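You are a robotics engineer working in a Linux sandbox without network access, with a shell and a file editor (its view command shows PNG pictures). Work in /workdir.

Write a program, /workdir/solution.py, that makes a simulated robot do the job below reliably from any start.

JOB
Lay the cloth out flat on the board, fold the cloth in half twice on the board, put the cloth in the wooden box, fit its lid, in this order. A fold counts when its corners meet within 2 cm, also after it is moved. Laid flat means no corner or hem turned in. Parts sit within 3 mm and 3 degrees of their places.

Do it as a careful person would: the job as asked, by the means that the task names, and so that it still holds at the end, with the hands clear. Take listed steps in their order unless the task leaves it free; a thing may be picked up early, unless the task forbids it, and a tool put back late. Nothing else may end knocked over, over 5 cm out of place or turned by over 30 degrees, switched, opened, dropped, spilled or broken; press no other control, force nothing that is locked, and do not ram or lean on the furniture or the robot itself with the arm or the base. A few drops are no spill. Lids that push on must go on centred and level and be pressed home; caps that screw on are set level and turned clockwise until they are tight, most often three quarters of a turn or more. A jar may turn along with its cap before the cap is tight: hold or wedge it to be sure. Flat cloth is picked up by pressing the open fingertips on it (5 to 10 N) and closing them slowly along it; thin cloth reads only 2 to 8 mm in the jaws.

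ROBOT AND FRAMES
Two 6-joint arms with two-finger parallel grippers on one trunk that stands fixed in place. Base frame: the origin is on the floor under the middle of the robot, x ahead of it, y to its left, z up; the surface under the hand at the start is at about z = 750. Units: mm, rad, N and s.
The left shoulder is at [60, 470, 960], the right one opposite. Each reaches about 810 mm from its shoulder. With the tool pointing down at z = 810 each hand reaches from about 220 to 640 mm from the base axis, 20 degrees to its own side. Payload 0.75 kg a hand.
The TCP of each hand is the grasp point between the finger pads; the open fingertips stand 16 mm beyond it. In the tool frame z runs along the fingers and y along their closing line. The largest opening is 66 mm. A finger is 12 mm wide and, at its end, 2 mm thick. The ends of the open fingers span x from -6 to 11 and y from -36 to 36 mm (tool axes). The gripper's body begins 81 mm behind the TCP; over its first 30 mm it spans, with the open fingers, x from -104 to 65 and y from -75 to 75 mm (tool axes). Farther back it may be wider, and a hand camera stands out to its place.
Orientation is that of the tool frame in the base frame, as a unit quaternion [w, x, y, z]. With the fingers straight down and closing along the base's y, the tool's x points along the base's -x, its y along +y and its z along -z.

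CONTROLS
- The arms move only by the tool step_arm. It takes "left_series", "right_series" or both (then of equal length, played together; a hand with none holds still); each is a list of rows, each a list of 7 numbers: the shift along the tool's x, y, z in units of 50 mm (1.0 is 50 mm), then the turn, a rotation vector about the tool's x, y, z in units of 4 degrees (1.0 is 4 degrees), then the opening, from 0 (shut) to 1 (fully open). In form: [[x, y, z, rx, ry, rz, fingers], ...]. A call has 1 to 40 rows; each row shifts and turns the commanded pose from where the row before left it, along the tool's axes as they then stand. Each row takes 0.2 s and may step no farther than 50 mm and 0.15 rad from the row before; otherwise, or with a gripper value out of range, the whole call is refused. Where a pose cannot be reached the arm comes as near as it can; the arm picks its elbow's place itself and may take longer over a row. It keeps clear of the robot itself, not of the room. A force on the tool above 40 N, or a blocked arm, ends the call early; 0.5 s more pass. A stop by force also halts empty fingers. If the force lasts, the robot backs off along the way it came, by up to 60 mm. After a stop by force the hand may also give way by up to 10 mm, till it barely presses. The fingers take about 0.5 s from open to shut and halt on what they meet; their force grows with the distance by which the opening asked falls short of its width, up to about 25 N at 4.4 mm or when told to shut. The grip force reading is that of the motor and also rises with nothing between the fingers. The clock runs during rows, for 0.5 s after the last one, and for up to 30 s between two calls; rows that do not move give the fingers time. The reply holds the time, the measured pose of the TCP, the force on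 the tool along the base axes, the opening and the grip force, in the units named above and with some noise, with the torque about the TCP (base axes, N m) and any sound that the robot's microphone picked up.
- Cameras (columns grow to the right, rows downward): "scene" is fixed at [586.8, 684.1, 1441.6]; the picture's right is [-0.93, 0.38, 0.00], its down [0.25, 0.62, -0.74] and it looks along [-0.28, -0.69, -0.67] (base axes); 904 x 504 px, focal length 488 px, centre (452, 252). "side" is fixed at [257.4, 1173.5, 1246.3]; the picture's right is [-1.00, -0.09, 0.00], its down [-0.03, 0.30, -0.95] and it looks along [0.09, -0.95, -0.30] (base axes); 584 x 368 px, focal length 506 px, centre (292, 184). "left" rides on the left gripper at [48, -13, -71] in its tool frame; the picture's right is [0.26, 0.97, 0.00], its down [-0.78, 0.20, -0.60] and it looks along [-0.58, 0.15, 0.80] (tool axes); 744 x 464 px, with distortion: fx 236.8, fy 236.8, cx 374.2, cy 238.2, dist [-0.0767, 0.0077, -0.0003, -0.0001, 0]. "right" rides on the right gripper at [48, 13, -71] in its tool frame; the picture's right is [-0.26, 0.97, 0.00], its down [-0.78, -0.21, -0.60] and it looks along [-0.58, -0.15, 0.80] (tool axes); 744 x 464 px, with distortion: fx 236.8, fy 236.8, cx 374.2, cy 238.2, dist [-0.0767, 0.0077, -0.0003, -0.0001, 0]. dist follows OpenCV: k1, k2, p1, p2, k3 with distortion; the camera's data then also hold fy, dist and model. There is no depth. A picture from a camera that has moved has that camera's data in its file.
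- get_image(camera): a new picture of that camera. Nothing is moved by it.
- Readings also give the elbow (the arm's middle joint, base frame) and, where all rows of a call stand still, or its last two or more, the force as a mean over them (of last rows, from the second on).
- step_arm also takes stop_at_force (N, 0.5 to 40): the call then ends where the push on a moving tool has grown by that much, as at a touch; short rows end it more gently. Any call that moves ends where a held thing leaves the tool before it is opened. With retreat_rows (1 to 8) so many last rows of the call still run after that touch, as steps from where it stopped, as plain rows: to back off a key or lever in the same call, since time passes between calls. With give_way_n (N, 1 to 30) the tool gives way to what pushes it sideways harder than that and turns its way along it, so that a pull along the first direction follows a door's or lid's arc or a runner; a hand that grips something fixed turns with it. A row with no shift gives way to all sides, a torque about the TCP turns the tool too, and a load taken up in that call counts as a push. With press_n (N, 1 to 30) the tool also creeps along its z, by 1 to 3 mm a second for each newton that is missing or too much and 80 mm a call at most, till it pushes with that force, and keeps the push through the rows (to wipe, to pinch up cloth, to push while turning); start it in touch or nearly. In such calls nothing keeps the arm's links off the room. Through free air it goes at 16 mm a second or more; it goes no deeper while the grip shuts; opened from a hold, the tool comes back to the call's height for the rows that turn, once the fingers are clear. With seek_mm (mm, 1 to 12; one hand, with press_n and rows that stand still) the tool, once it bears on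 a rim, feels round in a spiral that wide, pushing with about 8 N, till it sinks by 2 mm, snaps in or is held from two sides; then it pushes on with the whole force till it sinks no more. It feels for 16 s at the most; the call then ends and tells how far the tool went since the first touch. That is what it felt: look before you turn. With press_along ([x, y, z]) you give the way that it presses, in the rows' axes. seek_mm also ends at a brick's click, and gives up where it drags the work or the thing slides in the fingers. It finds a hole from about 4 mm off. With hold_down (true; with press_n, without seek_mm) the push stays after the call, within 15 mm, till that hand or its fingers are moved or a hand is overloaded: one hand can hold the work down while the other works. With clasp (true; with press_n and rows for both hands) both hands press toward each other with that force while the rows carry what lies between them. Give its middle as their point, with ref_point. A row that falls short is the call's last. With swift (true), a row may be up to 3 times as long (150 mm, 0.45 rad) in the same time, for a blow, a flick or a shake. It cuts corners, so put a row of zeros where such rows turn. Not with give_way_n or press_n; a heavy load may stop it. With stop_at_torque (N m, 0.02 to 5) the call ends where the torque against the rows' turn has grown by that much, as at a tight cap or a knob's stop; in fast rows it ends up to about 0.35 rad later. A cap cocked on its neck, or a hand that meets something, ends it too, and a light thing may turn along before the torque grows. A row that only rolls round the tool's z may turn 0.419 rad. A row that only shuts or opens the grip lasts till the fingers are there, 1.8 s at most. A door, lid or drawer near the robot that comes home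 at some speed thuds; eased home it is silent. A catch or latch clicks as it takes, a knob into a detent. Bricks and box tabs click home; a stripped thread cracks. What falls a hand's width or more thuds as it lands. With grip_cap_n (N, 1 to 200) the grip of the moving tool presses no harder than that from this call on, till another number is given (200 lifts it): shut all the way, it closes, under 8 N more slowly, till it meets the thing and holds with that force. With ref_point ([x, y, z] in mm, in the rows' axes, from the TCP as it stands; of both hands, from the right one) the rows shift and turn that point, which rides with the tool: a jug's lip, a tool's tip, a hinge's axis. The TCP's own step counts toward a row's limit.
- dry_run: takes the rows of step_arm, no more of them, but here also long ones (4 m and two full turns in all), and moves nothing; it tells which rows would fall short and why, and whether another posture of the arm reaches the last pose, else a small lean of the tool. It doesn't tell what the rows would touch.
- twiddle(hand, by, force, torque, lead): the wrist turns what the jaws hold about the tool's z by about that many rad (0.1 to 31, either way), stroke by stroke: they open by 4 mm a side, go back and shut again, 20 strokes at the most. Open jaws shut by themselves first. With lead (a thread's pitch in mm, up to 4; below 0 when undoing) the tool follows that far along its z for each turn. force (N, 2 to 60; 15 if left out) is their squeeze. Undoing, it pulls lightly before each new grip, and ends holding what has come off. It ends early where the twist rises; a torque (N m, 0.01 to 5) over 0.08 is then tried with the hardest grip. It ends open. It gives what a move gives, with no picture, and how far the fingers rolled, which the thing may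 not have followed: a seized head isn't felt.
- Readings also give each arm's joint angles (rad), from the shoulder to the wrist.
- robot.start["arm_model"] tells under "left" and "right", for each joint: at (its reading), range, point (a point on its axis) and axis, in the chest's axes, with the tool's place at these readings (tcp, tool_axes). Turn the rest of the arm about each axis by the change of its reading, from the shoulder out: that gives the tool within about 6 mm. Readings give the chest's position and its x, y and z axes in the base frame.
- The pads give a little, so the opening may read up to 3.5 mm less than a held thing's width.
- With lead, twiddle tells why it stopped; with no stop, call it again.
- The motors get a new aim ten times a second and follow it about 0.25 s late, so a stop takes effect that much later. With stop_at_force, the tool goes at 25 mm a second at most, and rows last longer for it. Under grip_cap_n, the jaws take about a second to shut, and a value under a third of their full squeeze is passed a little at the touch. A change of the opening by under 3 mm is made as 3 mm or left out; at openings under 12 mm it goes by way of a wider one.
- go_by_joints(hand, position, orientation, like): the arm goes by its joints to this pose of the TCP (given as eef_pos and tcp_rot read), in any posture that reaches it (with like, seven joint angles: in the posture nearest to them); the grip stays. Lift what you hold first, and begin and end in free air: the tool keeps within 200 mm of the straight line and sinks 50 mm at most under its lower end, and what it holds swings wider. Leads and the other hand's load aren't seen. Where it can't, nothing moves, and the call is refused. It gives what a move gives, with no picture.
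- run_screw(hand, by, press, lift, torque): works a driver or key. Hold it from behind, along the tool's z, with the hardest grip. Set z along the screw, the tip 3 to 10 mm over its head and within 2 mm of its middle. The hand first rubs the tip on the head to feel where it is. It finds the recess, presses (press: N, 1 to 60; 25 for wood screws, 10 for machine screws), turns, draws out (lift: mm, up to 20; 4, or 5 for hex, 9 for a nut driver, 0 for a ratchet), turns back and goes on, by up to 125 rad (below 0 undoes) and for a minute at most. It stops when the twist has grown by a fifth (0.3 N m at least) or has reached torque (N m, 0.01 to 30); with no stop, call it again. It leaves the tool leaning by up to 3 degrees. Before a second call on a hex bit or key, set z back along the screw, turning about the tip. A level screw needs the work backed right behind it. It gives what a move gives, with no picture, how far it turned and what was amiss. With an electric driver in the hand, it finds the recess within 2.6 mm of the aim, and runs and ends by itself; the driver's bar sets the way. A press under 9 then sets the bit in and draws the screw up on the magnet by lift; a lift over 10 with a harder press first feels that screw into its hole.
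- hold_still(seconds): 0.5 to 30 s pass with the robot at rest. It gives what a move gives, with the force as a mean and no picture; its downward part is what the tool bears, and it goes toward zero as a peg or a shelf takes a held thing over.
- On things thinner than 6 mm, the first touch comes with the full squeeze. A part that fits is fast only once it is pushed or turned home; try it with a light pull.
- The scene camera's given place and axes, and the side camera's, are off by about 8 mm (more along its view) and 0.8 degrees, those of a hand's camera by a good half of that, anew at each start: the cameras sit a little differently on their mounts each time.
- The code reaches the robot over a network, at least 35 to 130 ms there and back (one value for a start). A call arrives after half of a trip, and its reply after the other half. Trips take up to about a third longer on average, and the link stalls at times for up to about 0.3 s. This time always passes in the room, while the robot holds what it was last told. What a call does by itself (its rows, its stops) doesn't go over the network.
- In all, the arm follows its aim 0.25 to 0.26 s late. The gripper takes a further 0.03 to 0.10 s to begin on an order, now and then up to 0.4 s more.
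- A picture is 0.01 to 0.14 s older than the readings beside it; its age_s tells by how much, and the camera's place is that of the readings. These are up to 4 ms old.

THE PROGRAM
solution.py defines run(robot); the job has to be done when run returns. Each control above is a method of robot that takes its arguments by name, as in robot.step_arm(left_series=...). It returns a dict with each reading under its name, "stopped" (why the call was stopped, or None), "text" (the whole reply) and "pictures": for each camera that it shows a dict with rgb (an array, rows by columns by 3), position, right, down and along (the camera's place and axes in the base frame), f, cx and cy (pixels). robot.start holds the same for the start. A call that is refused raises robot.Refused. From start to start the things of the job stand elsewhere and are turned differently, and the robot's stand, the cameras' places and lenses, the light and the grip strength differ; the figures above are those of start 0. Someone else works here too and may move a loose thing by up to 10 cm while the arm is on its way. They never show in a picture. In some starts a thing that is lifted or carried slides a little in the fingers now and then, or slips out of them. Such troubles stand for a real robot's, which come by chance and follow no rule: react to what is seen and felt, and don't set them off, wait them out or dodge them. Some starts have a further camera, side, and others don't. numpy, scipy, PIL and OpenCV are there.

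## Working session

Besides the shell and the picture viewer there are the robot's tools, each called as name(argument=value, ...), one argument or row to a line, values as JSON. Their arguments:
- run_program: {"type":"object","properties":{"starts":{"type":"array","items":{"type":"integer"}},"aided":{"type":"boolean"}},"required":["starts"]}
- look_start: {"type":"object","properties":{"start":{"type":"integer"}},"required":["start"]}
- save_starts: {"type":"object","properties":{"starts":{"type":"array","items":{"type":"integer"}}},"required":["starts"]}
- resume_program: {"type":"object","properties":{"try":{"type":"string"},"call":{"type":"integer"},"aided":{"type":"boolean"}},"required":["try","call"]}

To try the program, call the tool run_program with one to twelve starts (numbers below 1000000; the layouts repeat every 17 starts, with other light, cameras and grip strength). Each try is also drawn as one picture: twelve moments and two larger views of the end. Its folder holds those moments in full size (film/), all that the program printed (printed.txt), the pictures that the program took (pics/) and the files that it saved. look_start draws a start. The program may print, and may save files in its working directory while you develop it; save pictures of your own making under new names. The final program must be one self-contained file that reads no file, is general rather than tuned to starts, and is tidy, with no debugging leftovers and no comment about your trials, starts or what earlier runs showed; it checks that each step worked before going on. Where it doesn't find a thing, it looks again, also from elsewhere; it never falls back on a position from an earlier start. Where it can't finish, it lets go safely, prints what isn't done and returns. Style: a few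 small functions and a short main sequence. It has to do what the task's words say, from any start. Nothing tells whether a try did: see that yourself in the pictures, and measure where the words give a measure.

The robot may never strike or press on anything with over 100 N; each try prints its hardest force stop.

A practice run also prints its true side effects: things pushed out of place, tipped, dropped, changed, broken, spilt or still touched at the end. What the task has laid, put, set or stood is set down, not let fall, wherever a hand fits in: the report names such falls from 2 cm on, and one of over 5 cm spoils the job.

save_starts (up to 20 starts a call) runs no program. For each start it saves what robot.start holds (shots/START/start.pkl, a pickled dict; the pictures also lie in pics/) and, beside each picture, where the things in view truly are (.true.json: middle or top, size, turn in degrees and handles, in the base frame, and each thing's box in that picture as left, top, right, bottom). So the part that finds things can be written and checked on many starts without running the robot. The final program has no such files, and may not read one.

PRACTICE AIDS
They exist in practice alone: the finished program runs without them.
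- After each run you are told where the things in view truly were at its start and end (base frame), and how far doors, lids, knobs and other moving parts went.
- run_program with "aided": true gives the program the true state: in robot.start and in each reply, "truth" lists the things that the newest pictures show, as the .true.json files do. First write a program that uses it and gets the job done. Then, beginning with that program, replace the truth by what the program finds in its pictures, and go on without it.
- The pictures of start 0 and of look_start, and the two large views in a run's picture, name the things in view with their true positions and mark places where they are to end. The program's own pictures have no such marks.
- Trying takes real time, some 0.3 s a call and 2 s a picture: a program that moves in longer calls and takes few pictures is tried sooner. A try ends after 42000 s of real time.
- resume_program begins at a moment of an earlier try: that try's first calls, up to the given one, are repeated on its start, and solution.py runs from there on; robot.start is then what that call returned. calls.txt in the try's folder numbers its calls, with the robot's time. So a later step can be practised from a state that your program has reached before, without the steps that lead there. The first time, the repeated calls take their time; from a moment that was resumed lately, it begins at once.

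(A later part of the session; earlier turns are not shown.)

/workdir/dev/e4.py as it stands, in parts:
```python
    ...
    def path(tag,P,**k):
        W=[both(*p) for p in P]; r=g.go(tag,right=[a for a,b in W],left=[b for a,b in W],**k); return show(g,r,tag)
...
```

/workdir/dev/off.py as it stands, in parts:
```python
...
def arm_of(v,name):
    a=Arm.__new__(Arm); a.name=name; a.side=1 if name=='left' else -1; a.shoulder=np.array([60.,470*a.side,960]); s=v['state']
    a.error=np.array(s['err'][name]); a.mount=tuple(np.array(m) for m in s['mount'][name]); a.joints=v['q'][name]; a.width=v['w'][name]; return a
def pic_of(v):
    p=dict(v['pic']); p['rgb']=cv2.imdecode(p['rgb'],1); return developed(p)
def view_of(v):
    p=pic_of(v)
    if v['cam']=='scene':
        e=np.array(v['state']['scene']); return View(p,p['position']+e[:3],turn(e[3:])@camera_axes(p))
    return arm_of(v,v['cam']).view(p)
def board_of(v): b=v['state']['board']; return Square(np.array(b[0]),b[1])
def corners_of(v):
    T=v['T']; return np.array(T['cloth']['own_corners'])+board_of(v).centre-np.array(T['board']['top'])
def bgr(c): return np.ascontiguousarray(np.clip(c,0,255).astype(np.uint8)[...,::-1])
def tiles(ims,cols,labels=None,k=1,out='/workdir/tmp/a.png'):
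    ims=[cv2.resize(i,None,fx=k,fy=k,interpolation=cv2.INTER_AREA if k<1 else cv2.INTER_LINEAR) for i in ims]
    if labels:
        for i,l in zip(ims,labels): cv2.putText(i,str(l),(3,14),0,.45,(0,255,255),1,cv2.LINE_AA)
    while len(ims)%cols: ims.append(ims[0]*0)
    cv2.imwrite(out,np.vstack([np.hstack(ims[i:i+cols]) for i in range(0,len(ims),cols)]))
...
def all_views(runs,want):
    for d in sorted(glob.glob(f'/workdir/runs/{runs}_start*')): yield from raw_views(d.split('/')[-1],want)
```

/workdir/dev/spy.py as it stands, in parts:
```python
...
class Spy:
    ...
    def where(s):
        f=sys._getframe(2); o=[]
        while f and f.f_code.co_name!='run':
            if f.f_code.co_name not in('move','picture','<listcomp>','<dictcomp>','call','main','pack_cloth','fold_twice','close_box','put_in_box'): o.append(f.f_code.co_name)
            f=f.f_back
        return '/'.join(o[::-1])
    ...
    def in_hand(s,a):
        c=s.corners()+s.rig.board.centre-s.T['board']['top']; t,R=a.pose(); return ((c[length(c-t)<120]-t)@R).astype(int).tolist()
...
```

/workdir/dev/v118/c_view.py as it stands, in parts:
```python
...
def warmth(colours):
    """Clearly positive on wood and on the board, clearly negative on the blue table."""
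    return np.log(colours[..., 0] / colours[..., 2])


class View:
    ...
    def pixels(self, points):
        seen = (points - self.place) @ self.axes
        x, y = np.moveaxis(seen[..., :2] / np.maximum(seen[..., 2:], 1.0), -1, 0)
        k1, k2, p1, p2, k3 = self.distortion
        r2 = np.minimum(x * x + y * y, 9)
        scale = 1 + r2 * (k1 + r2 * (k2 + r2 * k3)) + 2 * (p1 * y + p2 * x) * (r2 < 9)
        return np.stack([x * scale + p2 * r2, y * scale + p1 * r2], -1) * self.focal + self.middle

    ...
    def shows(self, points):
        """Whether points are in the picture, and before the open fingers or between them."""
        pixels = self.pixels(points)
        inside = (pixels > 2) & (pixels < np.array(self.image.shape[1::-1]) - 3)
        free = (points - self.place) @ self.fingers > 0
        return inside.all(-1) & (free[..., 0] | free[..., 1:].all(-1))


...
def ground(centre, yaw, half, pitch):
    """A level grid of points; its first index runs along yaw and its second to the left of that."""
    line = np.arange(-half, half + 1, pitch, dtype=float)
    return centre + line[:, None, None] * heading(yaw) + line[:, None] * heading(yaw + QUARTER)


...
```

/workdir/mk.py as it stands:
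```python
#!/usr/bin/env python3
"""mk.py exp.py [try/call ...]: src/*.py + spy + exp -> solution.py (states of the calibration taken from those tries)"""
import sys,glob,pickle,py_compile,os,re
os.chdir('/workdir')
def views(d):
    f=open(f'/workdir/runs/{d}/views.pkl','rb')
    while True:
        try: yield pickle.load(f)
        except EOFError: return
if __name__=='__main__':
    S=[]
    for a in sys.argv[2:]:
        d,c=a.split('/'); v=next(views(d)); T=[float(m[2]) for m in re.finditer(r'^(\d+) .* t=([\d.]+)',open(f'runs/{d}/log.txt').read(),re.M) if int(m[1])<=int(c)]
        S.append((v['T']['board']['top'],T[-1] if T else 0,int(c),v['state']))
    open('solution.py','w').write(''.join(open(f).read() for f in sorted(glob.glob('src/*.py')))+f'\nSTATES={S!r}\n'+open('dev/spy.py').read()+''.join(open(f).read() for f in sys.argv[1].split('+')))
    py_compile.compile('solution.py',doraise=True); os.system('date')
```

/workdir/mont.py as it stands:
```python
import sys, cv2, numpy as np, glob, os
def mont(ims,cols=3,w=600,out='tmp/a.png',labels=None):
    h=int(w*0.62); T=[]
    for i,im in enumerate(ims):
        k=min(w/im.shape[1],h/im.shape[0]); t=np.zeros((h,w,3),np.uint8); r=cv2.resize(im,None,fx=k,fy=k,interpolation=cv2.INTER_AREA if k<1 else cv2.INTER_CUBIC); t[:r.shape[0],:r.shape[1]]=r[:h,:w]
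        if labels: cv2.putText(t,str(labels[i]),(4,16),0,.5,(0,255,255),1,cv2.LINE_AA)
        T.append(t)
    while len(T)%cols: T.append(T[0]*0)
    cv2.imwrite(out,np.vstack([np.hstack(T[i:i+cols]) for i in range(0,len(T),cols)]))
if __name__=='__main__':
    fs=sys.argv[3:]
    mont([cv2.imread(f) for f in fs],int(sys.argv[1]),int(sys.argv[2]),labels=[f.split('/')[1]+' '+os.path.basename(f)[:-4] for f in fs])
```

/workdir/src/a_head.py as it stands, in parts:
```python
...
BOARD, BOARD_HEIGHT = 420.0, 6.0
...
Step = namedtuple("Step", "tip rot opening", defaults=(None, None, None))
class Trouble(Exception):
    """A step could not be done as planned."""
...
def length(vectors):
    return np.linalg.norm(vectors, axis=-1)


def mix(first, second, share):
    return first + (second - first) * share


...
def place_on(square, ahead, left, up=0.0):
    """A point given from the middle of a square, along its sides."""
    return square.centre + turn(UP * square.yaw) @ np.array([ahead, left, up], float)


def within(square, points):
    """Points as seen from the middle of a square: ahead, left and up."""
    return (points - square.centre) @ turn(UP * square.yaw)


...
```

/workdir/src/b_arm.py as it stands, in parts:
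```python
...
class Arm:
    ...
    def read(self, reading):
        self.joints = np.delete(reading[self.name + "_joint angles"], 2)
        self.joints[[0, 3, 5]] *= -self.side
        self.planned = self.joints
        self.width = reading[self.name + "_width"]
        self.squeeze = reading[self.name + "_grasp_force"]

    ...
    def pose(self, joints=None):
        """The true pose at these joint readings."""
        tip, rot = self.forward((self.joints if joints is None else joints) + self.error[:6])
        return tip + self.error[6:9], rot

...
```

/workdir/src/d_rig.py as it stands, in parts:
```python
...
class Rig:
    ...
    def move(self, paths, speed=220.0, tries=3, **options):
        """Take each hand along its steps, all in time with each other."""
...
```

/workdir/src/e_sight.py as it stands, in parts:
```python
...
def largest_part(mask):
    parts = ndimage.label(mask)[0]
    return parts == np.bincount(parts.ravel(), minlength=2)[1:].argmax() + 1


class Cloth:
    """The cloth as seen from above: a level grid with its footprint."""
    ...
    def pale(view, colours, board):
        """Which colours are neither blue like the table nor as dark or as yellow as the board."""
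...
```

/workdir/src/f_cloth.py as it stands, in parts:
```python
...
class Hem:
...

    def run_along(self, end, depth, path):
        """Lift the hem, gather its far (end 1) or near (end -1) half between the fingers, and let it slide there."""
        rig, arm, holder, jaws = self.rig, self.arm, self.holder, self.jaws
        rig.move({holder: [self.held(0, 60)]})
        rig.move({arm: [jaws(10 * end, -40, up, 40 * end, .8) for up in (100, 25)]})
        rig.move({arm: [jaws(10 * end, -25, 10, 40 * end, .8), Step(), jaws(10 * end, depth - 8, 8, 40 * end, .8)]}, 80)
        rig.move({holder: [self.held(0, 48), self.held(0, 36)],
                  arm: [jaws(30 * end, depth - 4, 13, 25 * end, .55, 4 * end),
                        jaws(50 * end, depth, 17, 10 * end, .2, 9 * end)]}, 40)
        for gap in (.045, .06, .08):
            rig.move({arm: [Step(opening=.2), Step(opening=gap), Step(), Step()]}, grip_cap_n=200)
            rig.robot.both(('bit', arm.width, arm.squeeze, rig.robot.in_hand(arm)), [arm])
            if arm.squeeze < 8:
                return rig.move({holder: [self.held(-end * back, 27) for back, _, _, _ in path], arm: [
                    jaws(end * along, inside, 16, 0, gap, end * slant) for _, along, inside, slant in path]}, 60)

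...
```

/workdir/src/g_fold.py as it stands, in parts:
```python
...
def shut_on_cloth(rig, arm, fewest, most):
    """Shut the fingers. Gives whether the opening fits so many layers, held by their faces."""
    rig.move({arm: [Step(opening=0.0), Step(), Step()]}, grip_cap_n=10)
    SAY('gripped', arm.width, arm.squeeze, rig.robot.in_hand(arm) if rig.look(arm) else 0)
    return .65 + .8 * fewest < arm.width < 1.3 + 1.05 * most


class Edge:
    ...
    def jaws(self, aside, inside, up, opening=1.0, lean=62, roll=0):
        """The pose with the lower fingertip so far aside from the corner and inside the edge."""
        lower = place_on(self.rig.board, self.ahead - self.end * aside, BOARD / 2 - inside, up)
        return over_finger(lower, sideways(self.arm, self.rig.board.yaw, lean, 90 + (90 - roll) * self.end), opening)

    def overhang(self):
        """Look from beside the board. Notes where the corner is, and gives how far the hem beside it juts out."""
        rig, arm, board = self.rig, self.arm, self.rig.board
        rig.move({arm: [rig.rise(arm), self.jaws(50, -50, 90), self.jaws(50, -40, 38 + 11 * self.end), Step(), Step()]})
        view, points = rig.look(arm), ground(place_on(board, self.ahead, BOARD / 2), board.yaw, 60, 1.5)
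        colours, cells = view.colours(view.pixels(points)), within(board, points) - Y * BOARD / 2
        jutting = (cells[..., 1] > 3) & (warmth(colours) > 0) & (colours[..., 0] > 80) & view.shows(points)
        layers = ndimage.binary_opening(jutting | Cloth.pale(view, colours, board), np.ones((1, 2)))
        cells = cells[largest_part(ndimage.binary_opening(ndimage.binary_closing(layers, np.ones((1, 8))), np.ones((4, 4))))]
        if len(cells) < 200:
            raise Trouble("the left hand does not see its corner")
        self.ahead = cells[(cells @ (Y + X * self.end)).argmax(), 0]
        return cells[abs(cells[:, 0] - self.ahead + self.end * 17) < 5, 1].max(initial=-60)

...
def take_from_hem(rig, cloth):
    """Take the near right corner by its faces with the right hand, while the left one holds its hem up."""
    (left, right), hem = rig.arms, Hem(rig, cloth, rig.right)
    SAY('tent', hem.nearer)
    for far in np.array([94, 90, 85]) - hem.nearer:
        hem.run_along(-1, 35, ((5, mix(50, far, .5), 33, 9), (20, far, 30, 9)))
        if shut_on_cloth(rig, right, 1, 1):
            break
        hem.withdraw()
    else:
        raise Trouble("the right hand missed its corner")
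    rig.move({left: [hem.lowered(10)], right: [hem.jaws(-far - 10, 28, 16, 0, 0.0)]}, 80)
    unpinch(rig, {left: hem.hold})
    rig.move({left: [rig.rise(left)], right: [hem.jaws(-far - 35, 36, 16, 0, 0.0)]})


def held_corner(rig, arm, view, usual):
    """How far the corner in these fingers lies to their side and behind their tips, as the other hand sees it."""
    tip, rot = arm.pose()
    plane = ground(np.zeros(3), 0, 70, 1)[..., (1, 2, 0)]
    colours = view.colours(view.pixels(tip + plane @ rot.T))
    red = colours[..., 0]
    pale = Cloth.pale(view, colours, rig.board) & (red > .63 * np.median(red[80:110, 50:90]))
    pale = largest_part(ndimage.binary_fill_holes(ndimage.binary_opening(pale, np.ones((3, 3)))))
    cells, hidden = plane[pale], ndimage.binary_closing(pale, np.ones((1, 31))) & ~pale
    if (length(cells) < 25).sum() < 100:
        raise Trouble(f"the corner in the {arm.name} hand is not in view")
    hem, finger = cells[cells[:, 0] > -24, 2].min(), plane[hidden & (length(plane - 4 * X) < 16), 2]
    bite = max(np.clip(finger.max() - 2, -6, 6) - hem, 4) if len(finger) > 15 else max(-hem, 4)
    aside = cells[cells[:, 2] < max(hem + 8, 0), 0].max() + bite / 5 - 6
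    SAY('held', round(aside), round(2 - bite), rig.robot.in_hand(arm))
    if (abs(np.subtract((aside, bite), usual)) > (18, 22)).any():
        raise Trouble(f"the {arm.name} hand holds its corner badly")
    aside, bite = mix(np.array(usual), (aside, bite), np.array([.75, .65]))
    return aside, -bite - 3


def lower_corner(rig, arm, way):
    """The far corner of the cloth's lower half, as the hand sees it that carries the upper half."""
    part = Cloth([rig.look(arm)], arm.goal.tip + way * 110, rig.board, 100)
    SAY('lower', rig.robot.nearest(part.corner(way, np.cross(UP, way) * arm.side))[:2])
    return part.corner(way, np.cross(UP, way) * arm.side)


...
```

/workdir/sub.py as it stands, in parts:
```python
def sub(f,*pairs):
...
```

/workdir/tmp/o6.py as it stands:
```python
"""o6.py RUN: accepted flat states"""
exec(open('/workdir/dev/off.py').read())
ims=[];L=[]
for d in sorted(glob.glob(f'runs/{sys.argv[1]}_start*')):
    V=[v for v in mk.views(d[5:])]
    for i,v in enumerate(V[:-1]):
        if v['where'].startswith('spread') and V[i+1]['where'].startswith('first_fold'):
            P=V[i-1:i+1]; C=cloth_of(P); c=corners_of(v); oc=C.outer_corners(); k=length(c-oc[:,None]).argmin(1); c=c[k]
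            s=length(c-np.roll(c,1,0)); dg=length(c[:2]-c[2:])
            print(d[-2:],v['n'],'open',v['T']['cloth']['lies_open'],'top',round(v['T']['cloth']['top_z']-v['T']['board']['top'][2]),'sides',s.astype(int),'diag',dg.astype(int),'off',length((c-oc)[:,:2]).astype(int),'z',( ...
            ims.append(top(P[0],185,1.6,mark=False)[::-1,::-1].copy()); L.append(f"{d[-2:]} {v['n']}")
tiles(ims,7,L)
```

View /workdir/tmp/a.png

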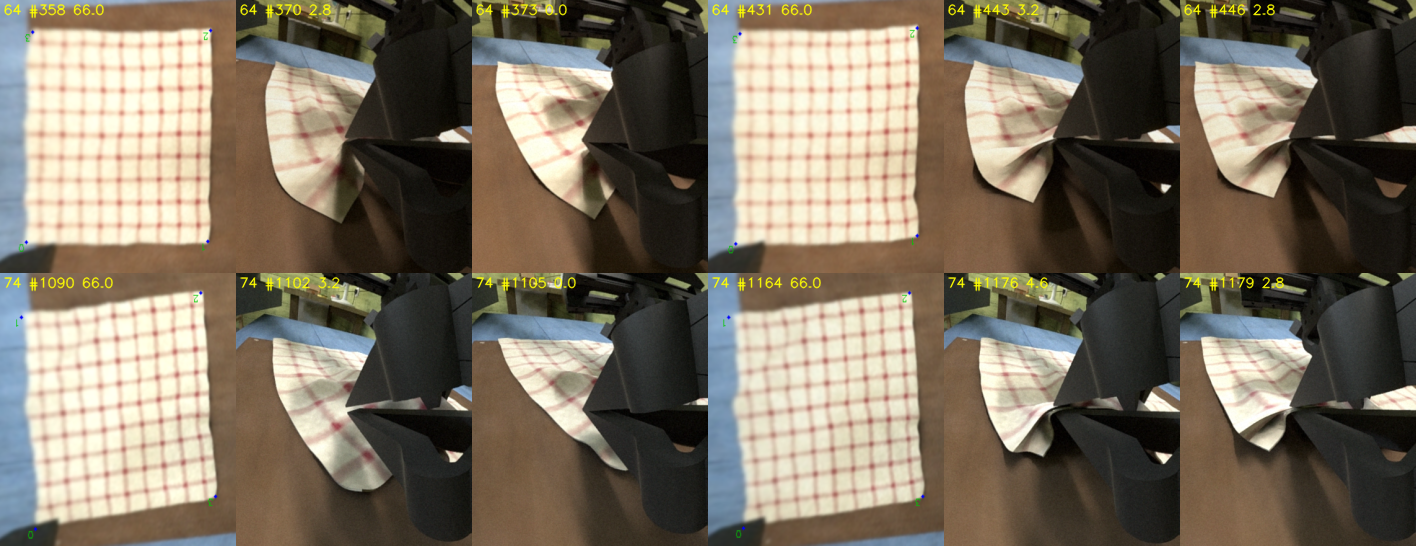

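```bash
cd /workdir && cat > tmp/e9.py <<'E'
import glob,re,collections
S=collections.defaultdict(list)
for f in sorted(glob.glob('/workdir/runs/11[368]_*/printed.txt')+glob.glob('/workdir/runs/12[2-9]_*/printed.txt')):
    on=False
    for l in open(f):
        if ' tent ' in l: on=True;k=0;lack=None
        if ' held ' in l or 'TROUBLE' in l: on=False
        if on and ' lack ' in l: m=re.search(r'lack (\S+) (\[.*?\])',l); lack=int(m[1]); nr=m[2].replace(' ','')
        if on and 'gripped' in l and lack is not None:
            m=re.search(r'gripped (\S+) \S+ \[(\[.*?\])',l)
            S[(9,15,20)[k]-lack].append(f"{f.split('start')[1][:2]}{'+' if 1.45<float(m[1])<2.35 else ' MISS'}{m[2].replace(' ','')}"); k+=1; lack=None
for k in sorted(S): print(k,' '.join(S[k]))
E
python tmp/e9.py; grep -E 'lack|at edge|gripped' runs/122_start74/printed.txt | sed -e 's/array//g' -e 's/ real=[0-9]*//' -e 's/ t=[0-9.]*//' -e 's/\.\([],]\)/\1/g' -e 's/[()]//g' -e 's/, */,/g' -e 's/  */ /g' -e 's/\] \[\[.*//' | head -30 | tr '\n' ';';  grep -E 'lack|at edge|gripped' runs/122_start65/printed.txt | sed -e 's/array//g' -e 's/ real=[0-9]*//' -e 's/ t=[0-9.]*//' -e 's/\.\([],]\)/\1/g' -e 's/[()]//g' -e 's/, */,/g' -e 's/  */ /g' -e 's/\] \[\[.*//' | head -24 | tr '\n' ';'
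```

```text
4 40 MISS[29,14,5]
5 46+[28,0,-11]
6 18+[27,-8,-1] 36+[17,0,-3] 50+[14,-3,-12] 53+[19,-2,-5] 53+[30,1,-16] 57+[24,0,-9] 57+[24,-4,-6] 60+[18,0,-8] 61 MISS[22,8,13] 61 MISS[19,15,4] 61 MISS[44,-3,4] 61 MISS[42,0,5] 63+[12,-6,-4]
7 19+[19,-1,-8] 23+[24,0,-6] 29 MISS[26,3,-4] 35 MISS[22,-9,13] 42+[21,-1,-10] 45+[20,-13,-10] 47+[18,0,-6] 56+[7,-4,-5] 58+[18,-1,-5] 62+[14,-2,-5] 64+[23,-1,-8] 64+[21,-5,-8]
8 32+[25,-2,-2] 61+[22,-2,-4] 63+[20,-5,-5] 63 MISS[18,13,8] 65 MISS[17,5,7] 65 MISS[17,5,10]
9 25+[28,-8,0] 27+[22,-2,-6] 48+[24,0,-10] 52+[13,-4,-6] 56 MISS[14,-4,-5] 59+[26,-1,-10] 60+[24,-4,-9] 67+[22,-2,-9] 69+[11,-5,-4] 70+[21,0,-5] 74 MISS[-7,20,-8] 74 MISS[15,8,8] 74 MISS[-33,46,-15] 74 MISS[-22,-2,12]
10 39+[20,-1,-11] 50+[13,10,-7] 52+[15,-4,-11]
11 48+[26,11,-13] 48+[20,13,-3] 60+[24,0,-8] 61+[22,-1,-7] 67 MISS[-25,-19,48] 67+[19,-1,-11] 68+[24,0,-8] 73+[16,-5,-6] 74 MISS[-28,26,0] 74 MISS[-39,26,-10] 74+[19,-6,-8]
12 49+[14,-3,-7] 54+[24,-2,-8] 54+[26,0,-8] 58+[19,2,-13] 59+[17,-2,-16] 61+[22,-2,-9] 61+[18,-6,-20] 63+[13,-6,-4] 65+[16,-9,-9] 68+[15,-1,-12] 71+[22,0,-15] 74+[20,-6,-8]
13 31+[22,-2,-8] 35 MISS[26,-6,7] 61+[19,-6,-21] 67+[-34,-3,18]
14 40 MISS[29,12,4] 51+[22,-1,-9] 56 MISS[0,-16,0]
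15 29 MISS[28,0,-5] 34+[11,-6,-6] 65+[17,-10,-13]
17 40+[24,-2,-4]
18 56+[18,-3,-25] 74+[23,-6,-14]
19 35 MISS[18,-10,10]
24 29+[27,0,-24]
#224 gripped 2.1 10.4 [[50,-14,-22];#230 lack -11 [-16. 3. -4;#237 lack 0 [-33. -6. -4;#241 at edge [24.1 1.3 7.7;#245 gripped 0.0 20.0 [[-7,20,-8];#248 lack -3 [-2. 5. -4;#252 at edge [24.2 8.9 -1. ;#256 gripped 1.8 10.4 [[23,-6,-14];#397 gripped 2.1 10.2 [[21,6,-32];#403 lack 0 [-12. 15. -4;#407 at edge [23.9 8.7 -0.8;#411 gripped 0.7 0.0 [[15,8,8];#414 lack 6 [-45. 12. -4;#423 lack 6 [-48. 8. -3;#432 lack 4 [-50. 5. -3;#441 lack 4 [-52. 2. -3;#449 lack 4 [-52. 2. -3;#453 at edge [22.5 0.9 15.5;#457 gripped 0.0 0.0 [[-28,26,0];#460 lack 11 [-51. 1. -3;#468 lack 9 [-54. -5. -3;#476 lack 11 [-53. -11. -3;#484 lack 11 [-53. -18. -2;#492 lack 11 [-54. -25. 5;#496 at edge [23. 1.1 14.9;#500 gripped 0.2 0.0 [[-33,46,-15];#731 gripped 1.8 9.6 [[21,1,-30];#737 lack 0 [-49. 22. -12;#741 at edge [22.9 0.5 8.1;#745 gripped 0.0 0.1 [[-22,-2,12];#199 gripped 1.7 10.7 [[40,0,-39];#205 lack 1 [-10. 15. -6;#209 at edge [26.2 3.4 -0.5;#213 gripped 0.0 0.2 [[17,5,7];#216 lack 7 [-10. 15. -6;#225 lack 10 [-10. 7. -9;#234 lack 7 [-34. 1. -8;#242 lack 0 [-9. 5. -8;#246 at edge [28.2 3.6 -0.7;#250 gripped 1.7 11.5 [[17,-10,-13];#292 gripped 1.7 10.2 [[33,1,-36];#298 lack 1 [-10. 19. -6;#302 at edge [25.8 3.9 -1.2;#306 gripped 0.0 0.2 [[17,5,10];#309 lack 7 [-10. 19. -6;#317 lack 7 [-12. 16. -8;#326 lack 7 [-27. 11. -8;#334 lack 7 [-9. 7. -7;#343 lack 3 [-9. 5. -7;#347 at edge [25.8 4.3 -1. ;#351 gripped 1.7 11.4 [[16,-9,-9];#399 lack -1 [-9. 4. -2;#404 at edge [37.5 3. -0.3;#408 gripped 2.6 11.1 [[15,-1,-21],[15,0,-27];
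```

```bash
cd /workdir && cat > tmp/e10.py <<'E'
exec(open('/workdir/dev/off.py').read())
import os
if not os.path.exists('tmp/edge.pkl'):
    O=[]
    for r in ('116','118','122'): O+=list(all_views(r,lambda v:v['where'].endswith('overhang/look')))
    pickle.dump(O,open('tmp/edge.pkl','wb'))
O=pickle.load(open('tmp/edge.pkl','rb')); print(len(O))
def est(v,mode=0):
    view=view_of(v); board=board_of(v); arm=arm_of(v,'left'); C=within(board,corners_of(v)); t=within(board,arm.pose()[0])
    end=1 if 'pick_up' in v['where'] else -1
    c=C[length(C-t-X*end*50).argmin()]
    points=ground(place_on(board, t[0]+end*50, BOARD / 2), board.yaw, 60, 1.5)
    colours, cells = view.colours(view.pixels(points)), within(board, points) - Y * BOARD / 2
    jutting = (cells[..., 1] > 3) & (warmth(colours) > 0) & (colours[..., 0] > 80) & view.shows(points)
    layers = ndimage.binary_opening(jutting | Cloth.pale(view, colours, board), np.ones((1, 2)))
    m=largest_part(ndimage.binary_opening(ndimage.binary_closing(layers, np.ones((1, 8))), np.ones((4, 4))))
    cells = cells[m]
    ahead = cells[(cells @ (Y + X * end)).argmax(), 0] if len(cells) else 0
    return ahead-c[0], cells[abs(cells[:, 0] - ahead + end * 17) < 5, 1].max(initial=-60), c[1]-BOARD/2,c[2], colours, m
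if __name__=='__main__':
    ims=[];L=[]
    for v in O:
        e=est(v)
        if f"{v['d'][9:]}:{v['n']}" in sys.argv[1].split(','):
            im=bgr(e[4]); p=e[5]; im[p&~ndimage.binary_erosion(p)]=(0,255,0); ims.append(cv2.resize(im[::-1,::-1],(240,240))); L.append(f"{v['d'][9:]} {v['n']} {np.round(e[:4])}")
            ims.append(cv2.resize(bgr(pic_of(v)['rgb'][0:400,170:570]),(240,240))); L.append('')
    tiles(ims,6,L,1)
E
grep -E ' lack ' runs/122_start61/printed.txt | cut -d' ' -f1 | tr '\n' ' '; python tmp/e10.py 74:230,74:237,74:403,74:414,74:737,74:248,65:205,65:234,61:555,61:870,67:424,63:1152
```

```text
#489 #497 #555 #566 #575 #584 #593 #602 #760 #771 #780 #870 #881 #889 #898 #907 #916 #975 #986 #994 #1002 #1011 #1020 299
```

View /workdir/tmp/a.png

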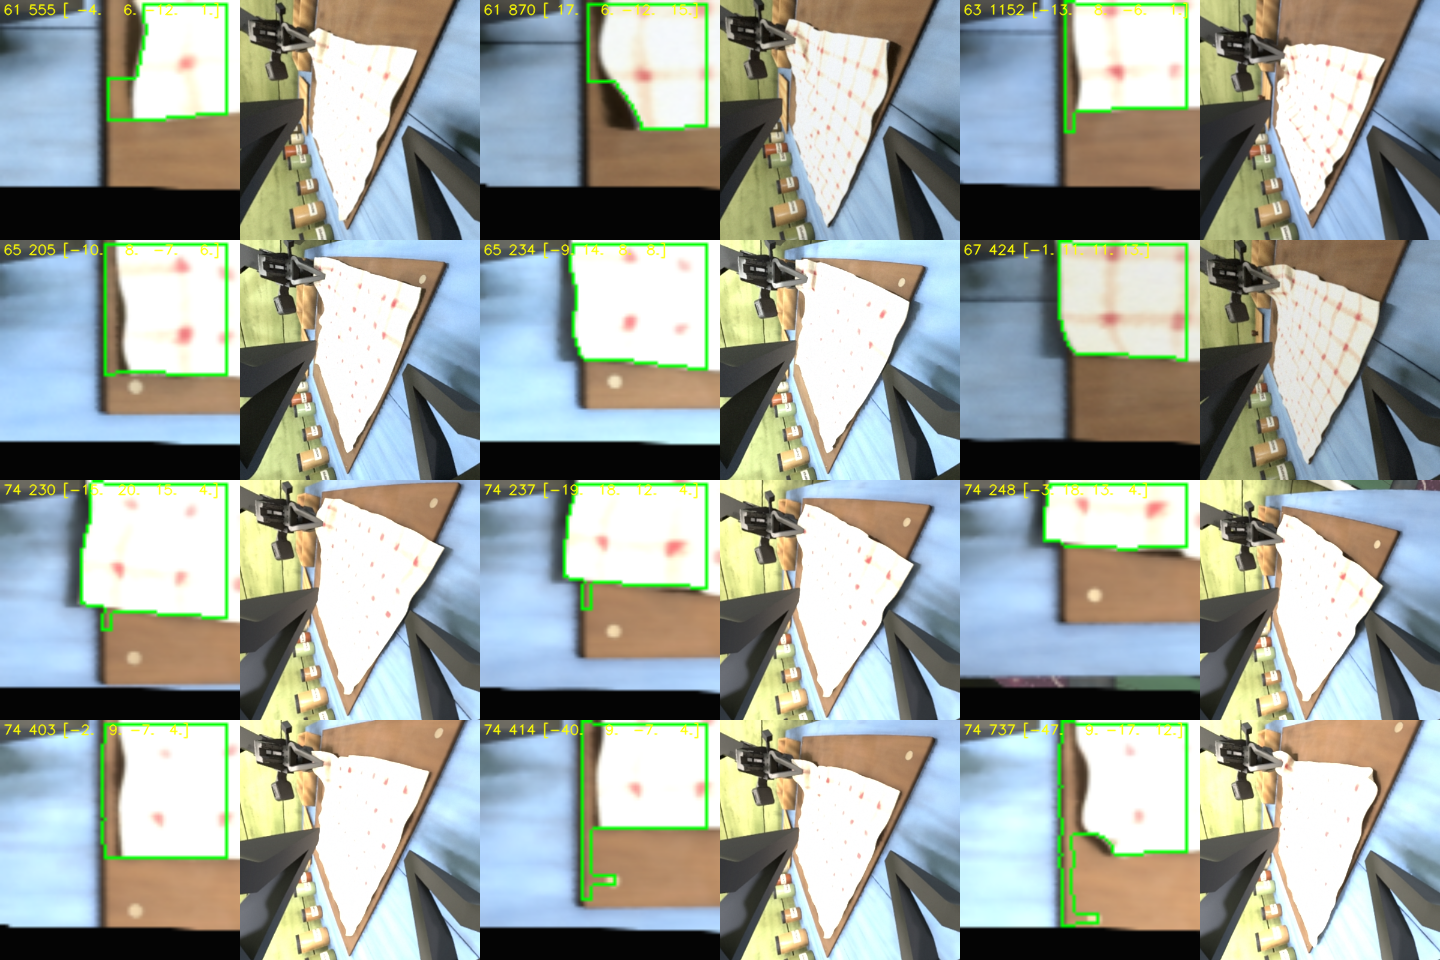

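```bash
cd /workdir && cat > tmp/e11.py <<'E'
exec(open('/workdir/dev/off.py').read())
O=pickle.load(open('tmp/edge.pkl','rb'))
def est(v,mode=0):
    view=view_of(v); board=board_of(v); arm=arm_of(v,'left'); C=within(board,corners_of(v)); t=within(board,arm.pose()[0])
    end=1 if 'pick_up' in v['where'] else -1
    c=C[length(C-t-X*end*50).argmin()]
    points=ground(place_on(board, t[0]+end*50, BOARD / 2), board.yaw, 60, 1.5)
    colours, cells = view.colours(view.pixels(points)), within(board, points) - Y * BOARD / 2
    warm=(warmth(colours) > 0) & (colours[..., 0] > 80) & view.shows(points)
    pale=Cloth.pale(view, colours, board)
    ends=np.where(warm,cells[...,1],-60).max(1)
    bare=ends[(pale.sum(1)<10)&(ends>-8)]
    rim=np.median(bare) if len(bare)>3 else 0
    jutting = (cells[..., 1] > (max(rim,0)+3 if mode else 3)) & warm
    layers = ndimage.binary_opening(jutting | pale, np.ones((1, 2)))
    m=largest_part(ndimage.binary_opening(ndimage.binary_closing(layers, np.ones((1, 8))), np.ones((4, 4))))
    cells = cells[m]
    ahead = cells[(cells @ (Y + X * end)).argmax(), 0] if len(cells) else 0
    return ahead-c[0], cells[abs(cells[:, 0] - ahead + end * 17) < 5, 1].max(initial=-60), c[1]-BOARD/2,c[2], colours, m,rim,len(bare)
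last=None
for v in O:
    a,b=est(v),est(v,1)
    if v['d']!=last: print('\n',v['d'][9:],end=': '); last=v['d']
    print(f"{b[6]:.0f}{'?' if b[7]<=3 else ''}"+(f"<{v['n']} {a[0]:.0f},{a[1]:.0f}>{b[0]:.0f},{b[1]:.0f}|{b[2]:.0f}>" if abs(a[0]-b[0])+abs(a[1]-b[1])>2 else ''),end=' ')
E
python tmp/e11.py
```

```text
 34: 6 6 6 8 
 35: 6 6<479 3,8>1,2|-10> 5<485 11,2>2,0|-11> 6<494 -0,6>1,5|-6> 6 6 6 
 36: 2 3 2 2 2 2 2 3 2 3 0? 2 2 
 39: 0 0 0 -1 -1 -1 
 40: 3 2 2 2 3 2 3 2 2 3 2 -1 2 3 3 2 2 
 42: 3 3 2 
 45: 3 3 3 4 
 46: 1 0 -0 -0 -0 -0 0 0? 
 47: 2 2 2 2 2 2 
 48: 0 0 2 0 0 2 0 0 
 49: 3 5 5 3 4 3 4 3 5 4 
 50: 4 4 0? 4 8 0? 0? 6 4<872 -11,0>-8,2|4> 4 
 51: 6 6 
 52: 4 4 6 6 6<794 -4,10>-4,6|9> 6<796 -4,9>-4,6|9> 8 
 53: 3 3 3 3 2<606 -5,0>-3,2|12> 3 3 3 3 4 
 54: 5 5 5 5 4 
 56: 4 4 4 5 5 4 4 5<313 0,8>2,6|9> 4 4 6 5 
 57: 1 0 1 0 -0 1 0 
 58: 3 3 3 3 
 59: 1 2 2 -0 1 1 1 1 -0 
 60: 3 3 3 1 3 3 2 2 3 
 61: 4<489 -3,4>-3,-6|-10> 4 6<555 -4,6>-4,-8|-12> 4<566 -2,6>-2,-8|-12> 6<575 -3,6>-3,0|-4> 6<584 -5,9>-4,8|4> 6 6 6 6 6 4<870 17,6>-7,-9|-12> 5<881 15,6>-8,-10|-12> 6 4 6<907 -9,11>-7,12|10> 5 6<975 15,6>-3,-6|-10> 6<986 11,6>-5,-7|-10> 6 6 4 4<1020 -7,12>-6,14|11> 
 62: 4 4<338 -9,8>-7,6|5> 4<393 -6,2>-9,0|-4> 6 -5 
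 63: 6 6 6 6 6 6 8<1152 -13,8>-1,0|-6> 6<1163 -2,8>-0,0|-6> 6 6 6 6 
 64: 4 3 4 3 4 3 3 
 65: 8<205 -10,8>-8,-3|-7> 8<216 -9,8>-8,-1|-7> 8<225 -11,4>-9,3|-2> 8 8 8<298 -12,8>-9,-4|-11> 8<309 -26,8>-9,-3|-11> 8<317 -10,8>-9,0|-8> 8<326 -11,6>-9,4|-2> 8<334 -7,8>-10,8|1> 6 8 10 6<473 -3,11>-9,2|-2> 
 67: 3 3 3 3 3 2 3 3<901 -1,9>0,10|13> 2 2 3 3 3 1 
 68: 3 3 3 3 3 0? 3 4 3 3 3 3 
 69: 6 6<178 -4,6>-4,-4|-11> 6 6<253 -2,5>-4,3|-2> 
 70: 3 3 3 3 4 4 
 71: -4 0? 51 0? -5 -5 -5 -6 -5 -6 
 73: 6 6<267 -0,6>1,-2|-11> 8<340 -8,6>-8,-8|-20> 0? 8 6 0? 7 
 74: 8<230 -15,20>-2,20|15> 9<237 -19,18>-3,18|12> 8 8<403 -2,9>-2,0|-7> 9<414 -40,9>-4,2|-7> 9<423 -47,9>-3,4|-3> 10<432 -49,10>-2,-60|1> 10<441 -50,10>-4,10|4> 10<449 -50,10>-4,-60|4> 9<460 -50,9>-4,11|4> 10<468 -53,11>-3,16|10> 9<476 -52,9>-4,12|15> 9<484 -56,9>-5,-60|22> 9<492 -56,9>-8,-60|29> 9<737 -47,9>1,-3|-17> 9<748 -57,9>0,-2|-17> 11 10<765 -59,9>-11,30|14> 10<774 -67,10>-13,12|17> 10<784 -69,11>-12,-60|16> 10<795 -67,10>-13,-60|16> 8 8 
```

```bash
cd /workdir && mkdir -p dev/v122 && cp src/*.py dev/v122/ && python - <<'E'
from sub import sub
sub('src/g_fold.py',
("        jutting = (cells[..., 1] > 3)","        cells = cells[largest_part("),
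'''        warm = (warmth(colours) > 0) & (colours[..., 0] > 80) & view.shows(points)
        pale, ends = Cloth.pale(view, colours, board), np.where(warm, cells[..., 1], -60).max(1)
        bare_edge = np.clip(np.median([0, *ends[(pale.sum(1) < 10) & (ends > -8)]]), 0, 10)
        layers = ndimage.binary_opening(pale | warm & (cells[..., 1] > bare_edge + 3), np.ones((1, 2)))
''',
("    for far in np.array([94, 90, 85])","        if shut_on_cloth(rig, right, 1, 1)"),
'''    for far, entry in np.array([(94, 10), (90, 3), (85, -2)]) - (hem.nearer, hem.nearer / 6):
        hem.run_along(-1, entry, 35, ((5, mix(50, far, .5), 33, 9), (20, far, 30, 9)))
''',
("    red = colours[..., 0]\n    pale = Cloth.pale(view, colours, rig.board)","def lower_corner"),
'''    brightness = colours[..., 0] / np.median(colours[80:110, 50:90, 0]) * Cloth.pale(view, colours, rig.board)
    for least in (.63, .72, .82, .92, .5):
        pale = largest_part(ndimage.binary_fill_holes(ndimage.binary_opening(brightness > least, np.ones((3, 3)))))
        cells, hidden = plane[pale], ndimage.binary_closing(pale, np.ones((1, 31))) & ~pale
        if (length(cells) < 25).sum() < 100:
            continue
        hem, finger = cells[cells[:, 0] > -24, 2].min(), plane[hidden & (length(plane - 4 * X) < 16), 2]
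        bite = max(np.clip(finger.max() - 2, -6, 6) - hem, 4) if len(finger) > 15 else max(-hem, 4)
        aside = cells[cells[:, 2] < max(hem + 8, 0), 0].max() + bite / 5 - 6
        SAY('held', round(aside), round(2 - bite), rig.robot.in_hand(arm))
        if (abs(np.subtract((aside, bite), usual)) <= (18, 22)).all():
            aside, bite = mix(np.array(usual), (aside, bite), np.array([.75, .65]))
            return aside, -bite - 3
    raise Trouble(f"the {arm.name} hand holds its corner badly")


''')
sub('src/f_cloth.py',
"def run_along(self, end, depth, path):","def run_along(self, end, entry, depth, path):",
"[jaws(10 * end, -40, up, 40 * end, .8) for up","[jaws(entry * end, -40, up, 40 * end, .8) for up",
"        rig.move({arm: [jaws(10 * end, -25, 10, 40 * end, .8), Step(), jaws(10 * end, depth - 8, 8, 40 * end, .8)]}, 80)",
"        rig.move({arm: [jaws(entry * end, -25, 10, 40 * end, .8), Step(),\n                        jaws(entry * end, depth - 8, 8, 40 * end, .8)]}, 80)")
E
cat > tmp/h4.py <<'E'
exec(open('/workdir/dev/off.py').read())
O=pickle.load(open('tmp/heldR.pkl','rb'))
class R: pass
for v in O:
    if v['d']<'116': continue
    arm=arm_of(v,'right'); t,Rr=arm.pose(); c=corners_of(v); c=(c[length(c-t).argmin()]-t)@Rr
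    rig=R(); rig.board=board_of(v); rig.robot=R(); rig.robot.in_hand=lambda a:0; S=[]
    SAY=lambda *a:S.append(a[1:3])
    try: r=np.round(held_corner(rig,arm,view_of(v),(29,31)))
    except Trouble: r='REJ'
    if len(S)!=1: print(v['d'],v['n'],c.round(),S,r)
E
python tmp/h4.py; python tmp/z4.py 2>&1 | grep -E 'UNRE|one|two|three|Err|comb |rot |cu |centre| s[0-2] |File' | grep -v 'DO ' | head; python tmp/o6.py 122
```

```text
116_start40 261 [14.  9. 25.] [(0, -12), (0, -12), (0, -12), (0, -12), (0, -12)] REJ
118_start56 239 [ 14.  -3. -52.] [(-7, -35), (-7, -32), (-8, -31), (-9, -29), (28, -47)] [ 28. -46.]
118_start59 200 [42. -3.  9.] [(15, -2), (15, -2), (15, -2), (17, -11)] [ 20. -22.]
122_start61 507 [ 23.  -3. -27.] [(39, -67), (40, -71), (31, -27)] [ 30. -33.]
122_start61 612 [ 25.  -3. -15.] [(43, -73), (43, -73), (43, -73), (43, -73), (43, -73)] REJ
122_start61 790 [ 21.  -1. -25.] [(39, -73), (39, -73), (31, -31)] [ 30. -35.]
122_start61 926 [ 36. -10. -32.] [(52, -67), (52, -67), (47, -43)] [ 42. -43.]
122_start61 1030 [ 33. -10. -32.] [(50, -67), (43, -34)] [ 40. -37.]
122_start63 1209 [20. -2.  2.] [(8, -2), (-8, -2), (10, -2), (11, -2), (8, -2)] REJ
122_start64 563 [ 21. -23.  -2.] [(23, -2), (22, -2), (21, -2), (22, -2), (23, -2)] REJ
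122_start64 1102 [ 17.   4. -31.] [(-3, -26), (-5, -25), (21, -2), (20, -2), (34, -73)] REJ
122_start65 252 [ 35.  -2. -41.] [(57, -73), (48, -28), (47, -28)] [ 42. -33.]
122_start74 258 [ 51. -10. -20.] [(50, -17), (50, -17), (46, -16)] [ 41. -26.]
122_start74 991 [ 23.  15. -22.] [(42, -62), (34, -22)] [ 33. -29.]
122_start74 1207 [ 22.  14. -14.] [(34, -67), (23, -14)] [ 25. -24.]
  File "/workdir/tmp/z4.py", line 49, in <module>
  File "/workdir/tmp/z4.py", line 37, in comb
  File "<string>", line 1061, in tidy
  File "/workdir/tmp/z4.py", line 25, in attempt
  File "<string>", line 996, in comb_hem
TypeError: Hem.run_along() missing 1 required positional argument: 'path'
61 457 open 0.97 top 17 sides [304 306 309 308] diag [422 445] off [13  2  3  6] z [17  1  1  2] blunt [9 2 2 2]
61 523 open 0.96 top 17 sides [310 296 301 313] diag [421 441] off [12  3  6  1] z [17  1  1  2] blunt [10  1  5  1]
61 728 open 0.95 top 17 sides [310 296 299 312] diag [415 444] off [12  3  8  3] z [17  1  1  3] blunt [8 5 7 2]
61 838 open 0.95 top 17 sides [312 305 302 299] diag [439 422] off [ 1 11  1  9] z [ 1 17  1  1] blunt [2 8 1 6]
61 943 open 0.97 top 13 sides [307 310 298 307] diag [442 422] off [3 7 9 9] z [ 1 13  1  1] blunt [2 7 5 6]
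62 287 open 0.96 top 15 sides [313 298 312 310] diag [432 440] off [4 4 5 2] z [1 1 1 1] blunt [2 2 5 2]
63 189 open 0.95 top 22 sides [297 307 311 306] diag [430 433] off [ 4  4 15  7] z [20  1  3  1] blunt [4 4 3 6]
63 615 open 0.97 top 12 sides [310 302 304 313] diag [439 430] off [5 7 4 4] z [4 1 4 4] blunt [3 5 2 3]
63 1104 open 0.95 top 17 sides [309 301 301 299] diag [414 442] off [3 4 9 2] z [ 1  1 17  8] blunt [ 4  2 10  2]
64 339 open 0.97 top 11 sides [312 298 307 310] diag [428 439] off [5 3 5 3] z [1 7 8 1] blunt [5 4 4 1]
64 411 open 0.95 top 10 sides [313 304 304 301] diag [421 443] off [6 3 7 2] z [1 6 6 4] blunt [5 4 6 0]
64 493 open 0.96 top 9 sides [312 300 305 305] diag [423 441] off [5 3 3 1] z [1 7 3 3] blunt [5 2 3 0]
64 831 open 0.96 top 16 sides [299 309 306 309] diag [418 446] off [5 2 8 5] z [16  1  1  8] blunt [5 0 6 2]
64 1027 open 0.95 top 16 sides [304 297 311 308] diag [436 427] off [7 5 3 8] z [13 13  1  1] blunt [0 6 2 5]
65 164 open 0.98 top 16 sides [300 306 310 313] diag [437 432] off [6 6 0 5] z [ 8  9  2 16] blunt [3 5 2 5]
65 268 open 0.98 top 15 sides [305 306 310 309] diag [436 433] off [7 3 2 6] z [ 8  8  2 15] blunt [2 4 4 5]
67 375 open 0.94 top 18 sides [308 302 307 297] diag [435 424] off [ 3  1 10  4] z [ 1 13 18  2] blunt [1 3 7 2]
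67 799 open 0.96 top 18 sides [296 305 312 310] diag [437 428] off [ 9  0  3 11] z [18  2  1 15] blunt [5 1 2 7]
67 1091 open 0.97 top 17 sides [310 306 311 301] diag [440 428] off [ 4  1  2 11] z [ 4  2  1 17] blunt [1 1 2 7]
68 165 open 0.95 top 10 sides [299 314 310 307] diag [429 442] off [5 1 3 3] z [1 1 2 1] blunt [3 2 1 4]
68 917 open 0.97 top 11 sides [305 313 313 313] diag [444 434] off [1 3 3 1] z [4 1 2 6] blunt [2 5 3 2]
69 83 open 0.95 top 13 sides [299 312 309 295] diag [417 441] off [5 3 7 3] z [1 1 1 5] blunt [4 2 5 4]
70 221 open 0.96 top 11 sides [297 309 310 311] diag [437 429] off [ 5  5  6 10] z [11  1  8  8] blunt [3 4 2 5]
71 224 open 0.99 top 10 sides [312 303 311 311] diag [437 437] off [6 1 3 3] z [5 6 4 8] blunt [2 2 4 3]
73 181 open 0.99 top 12 sides [310 306 310 310] diag [438 436] off [7 5 7 9] z [ 0  0 11  0] blunt [3 3 6 3]
74 197 open 0.95 top 11 sides [300 294 309 313] diag [414 445] off [13  1  2  2] z [10  3  4  2] blunt [9 2 2 1]
74 359 open 0.99 top 11 sides [302 308 312 310] diag [425 445] off [14  1  3  3] z [11  3  6  1] blunt [8 1 4 2]
74 704 open 0.96 top 12 sides [310 291 305 315] diag [444 418] off [ 3 12  5  3] z [ 2 12  2  2] blunt [2 9 2 2]
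74 948 open 0.95 top 12 sides [309 300 304 306] diag [415 447] off [4 3 9 2] z [ 2  3 11  2] blunt [3 0 8 1]
74 1078 open 0.97 top 10 sides [311 315 305 307] diag [427 449] off [5 0 6 3] z [ 2  4 10  2] blunt [2 0 8 3]
74 1151 open 0.96 top 10 sides [316 306 305 303] diag [423 446] off [4 1 6 2] z [ 2  4 10  2] blunt [1 0 6 1]
```

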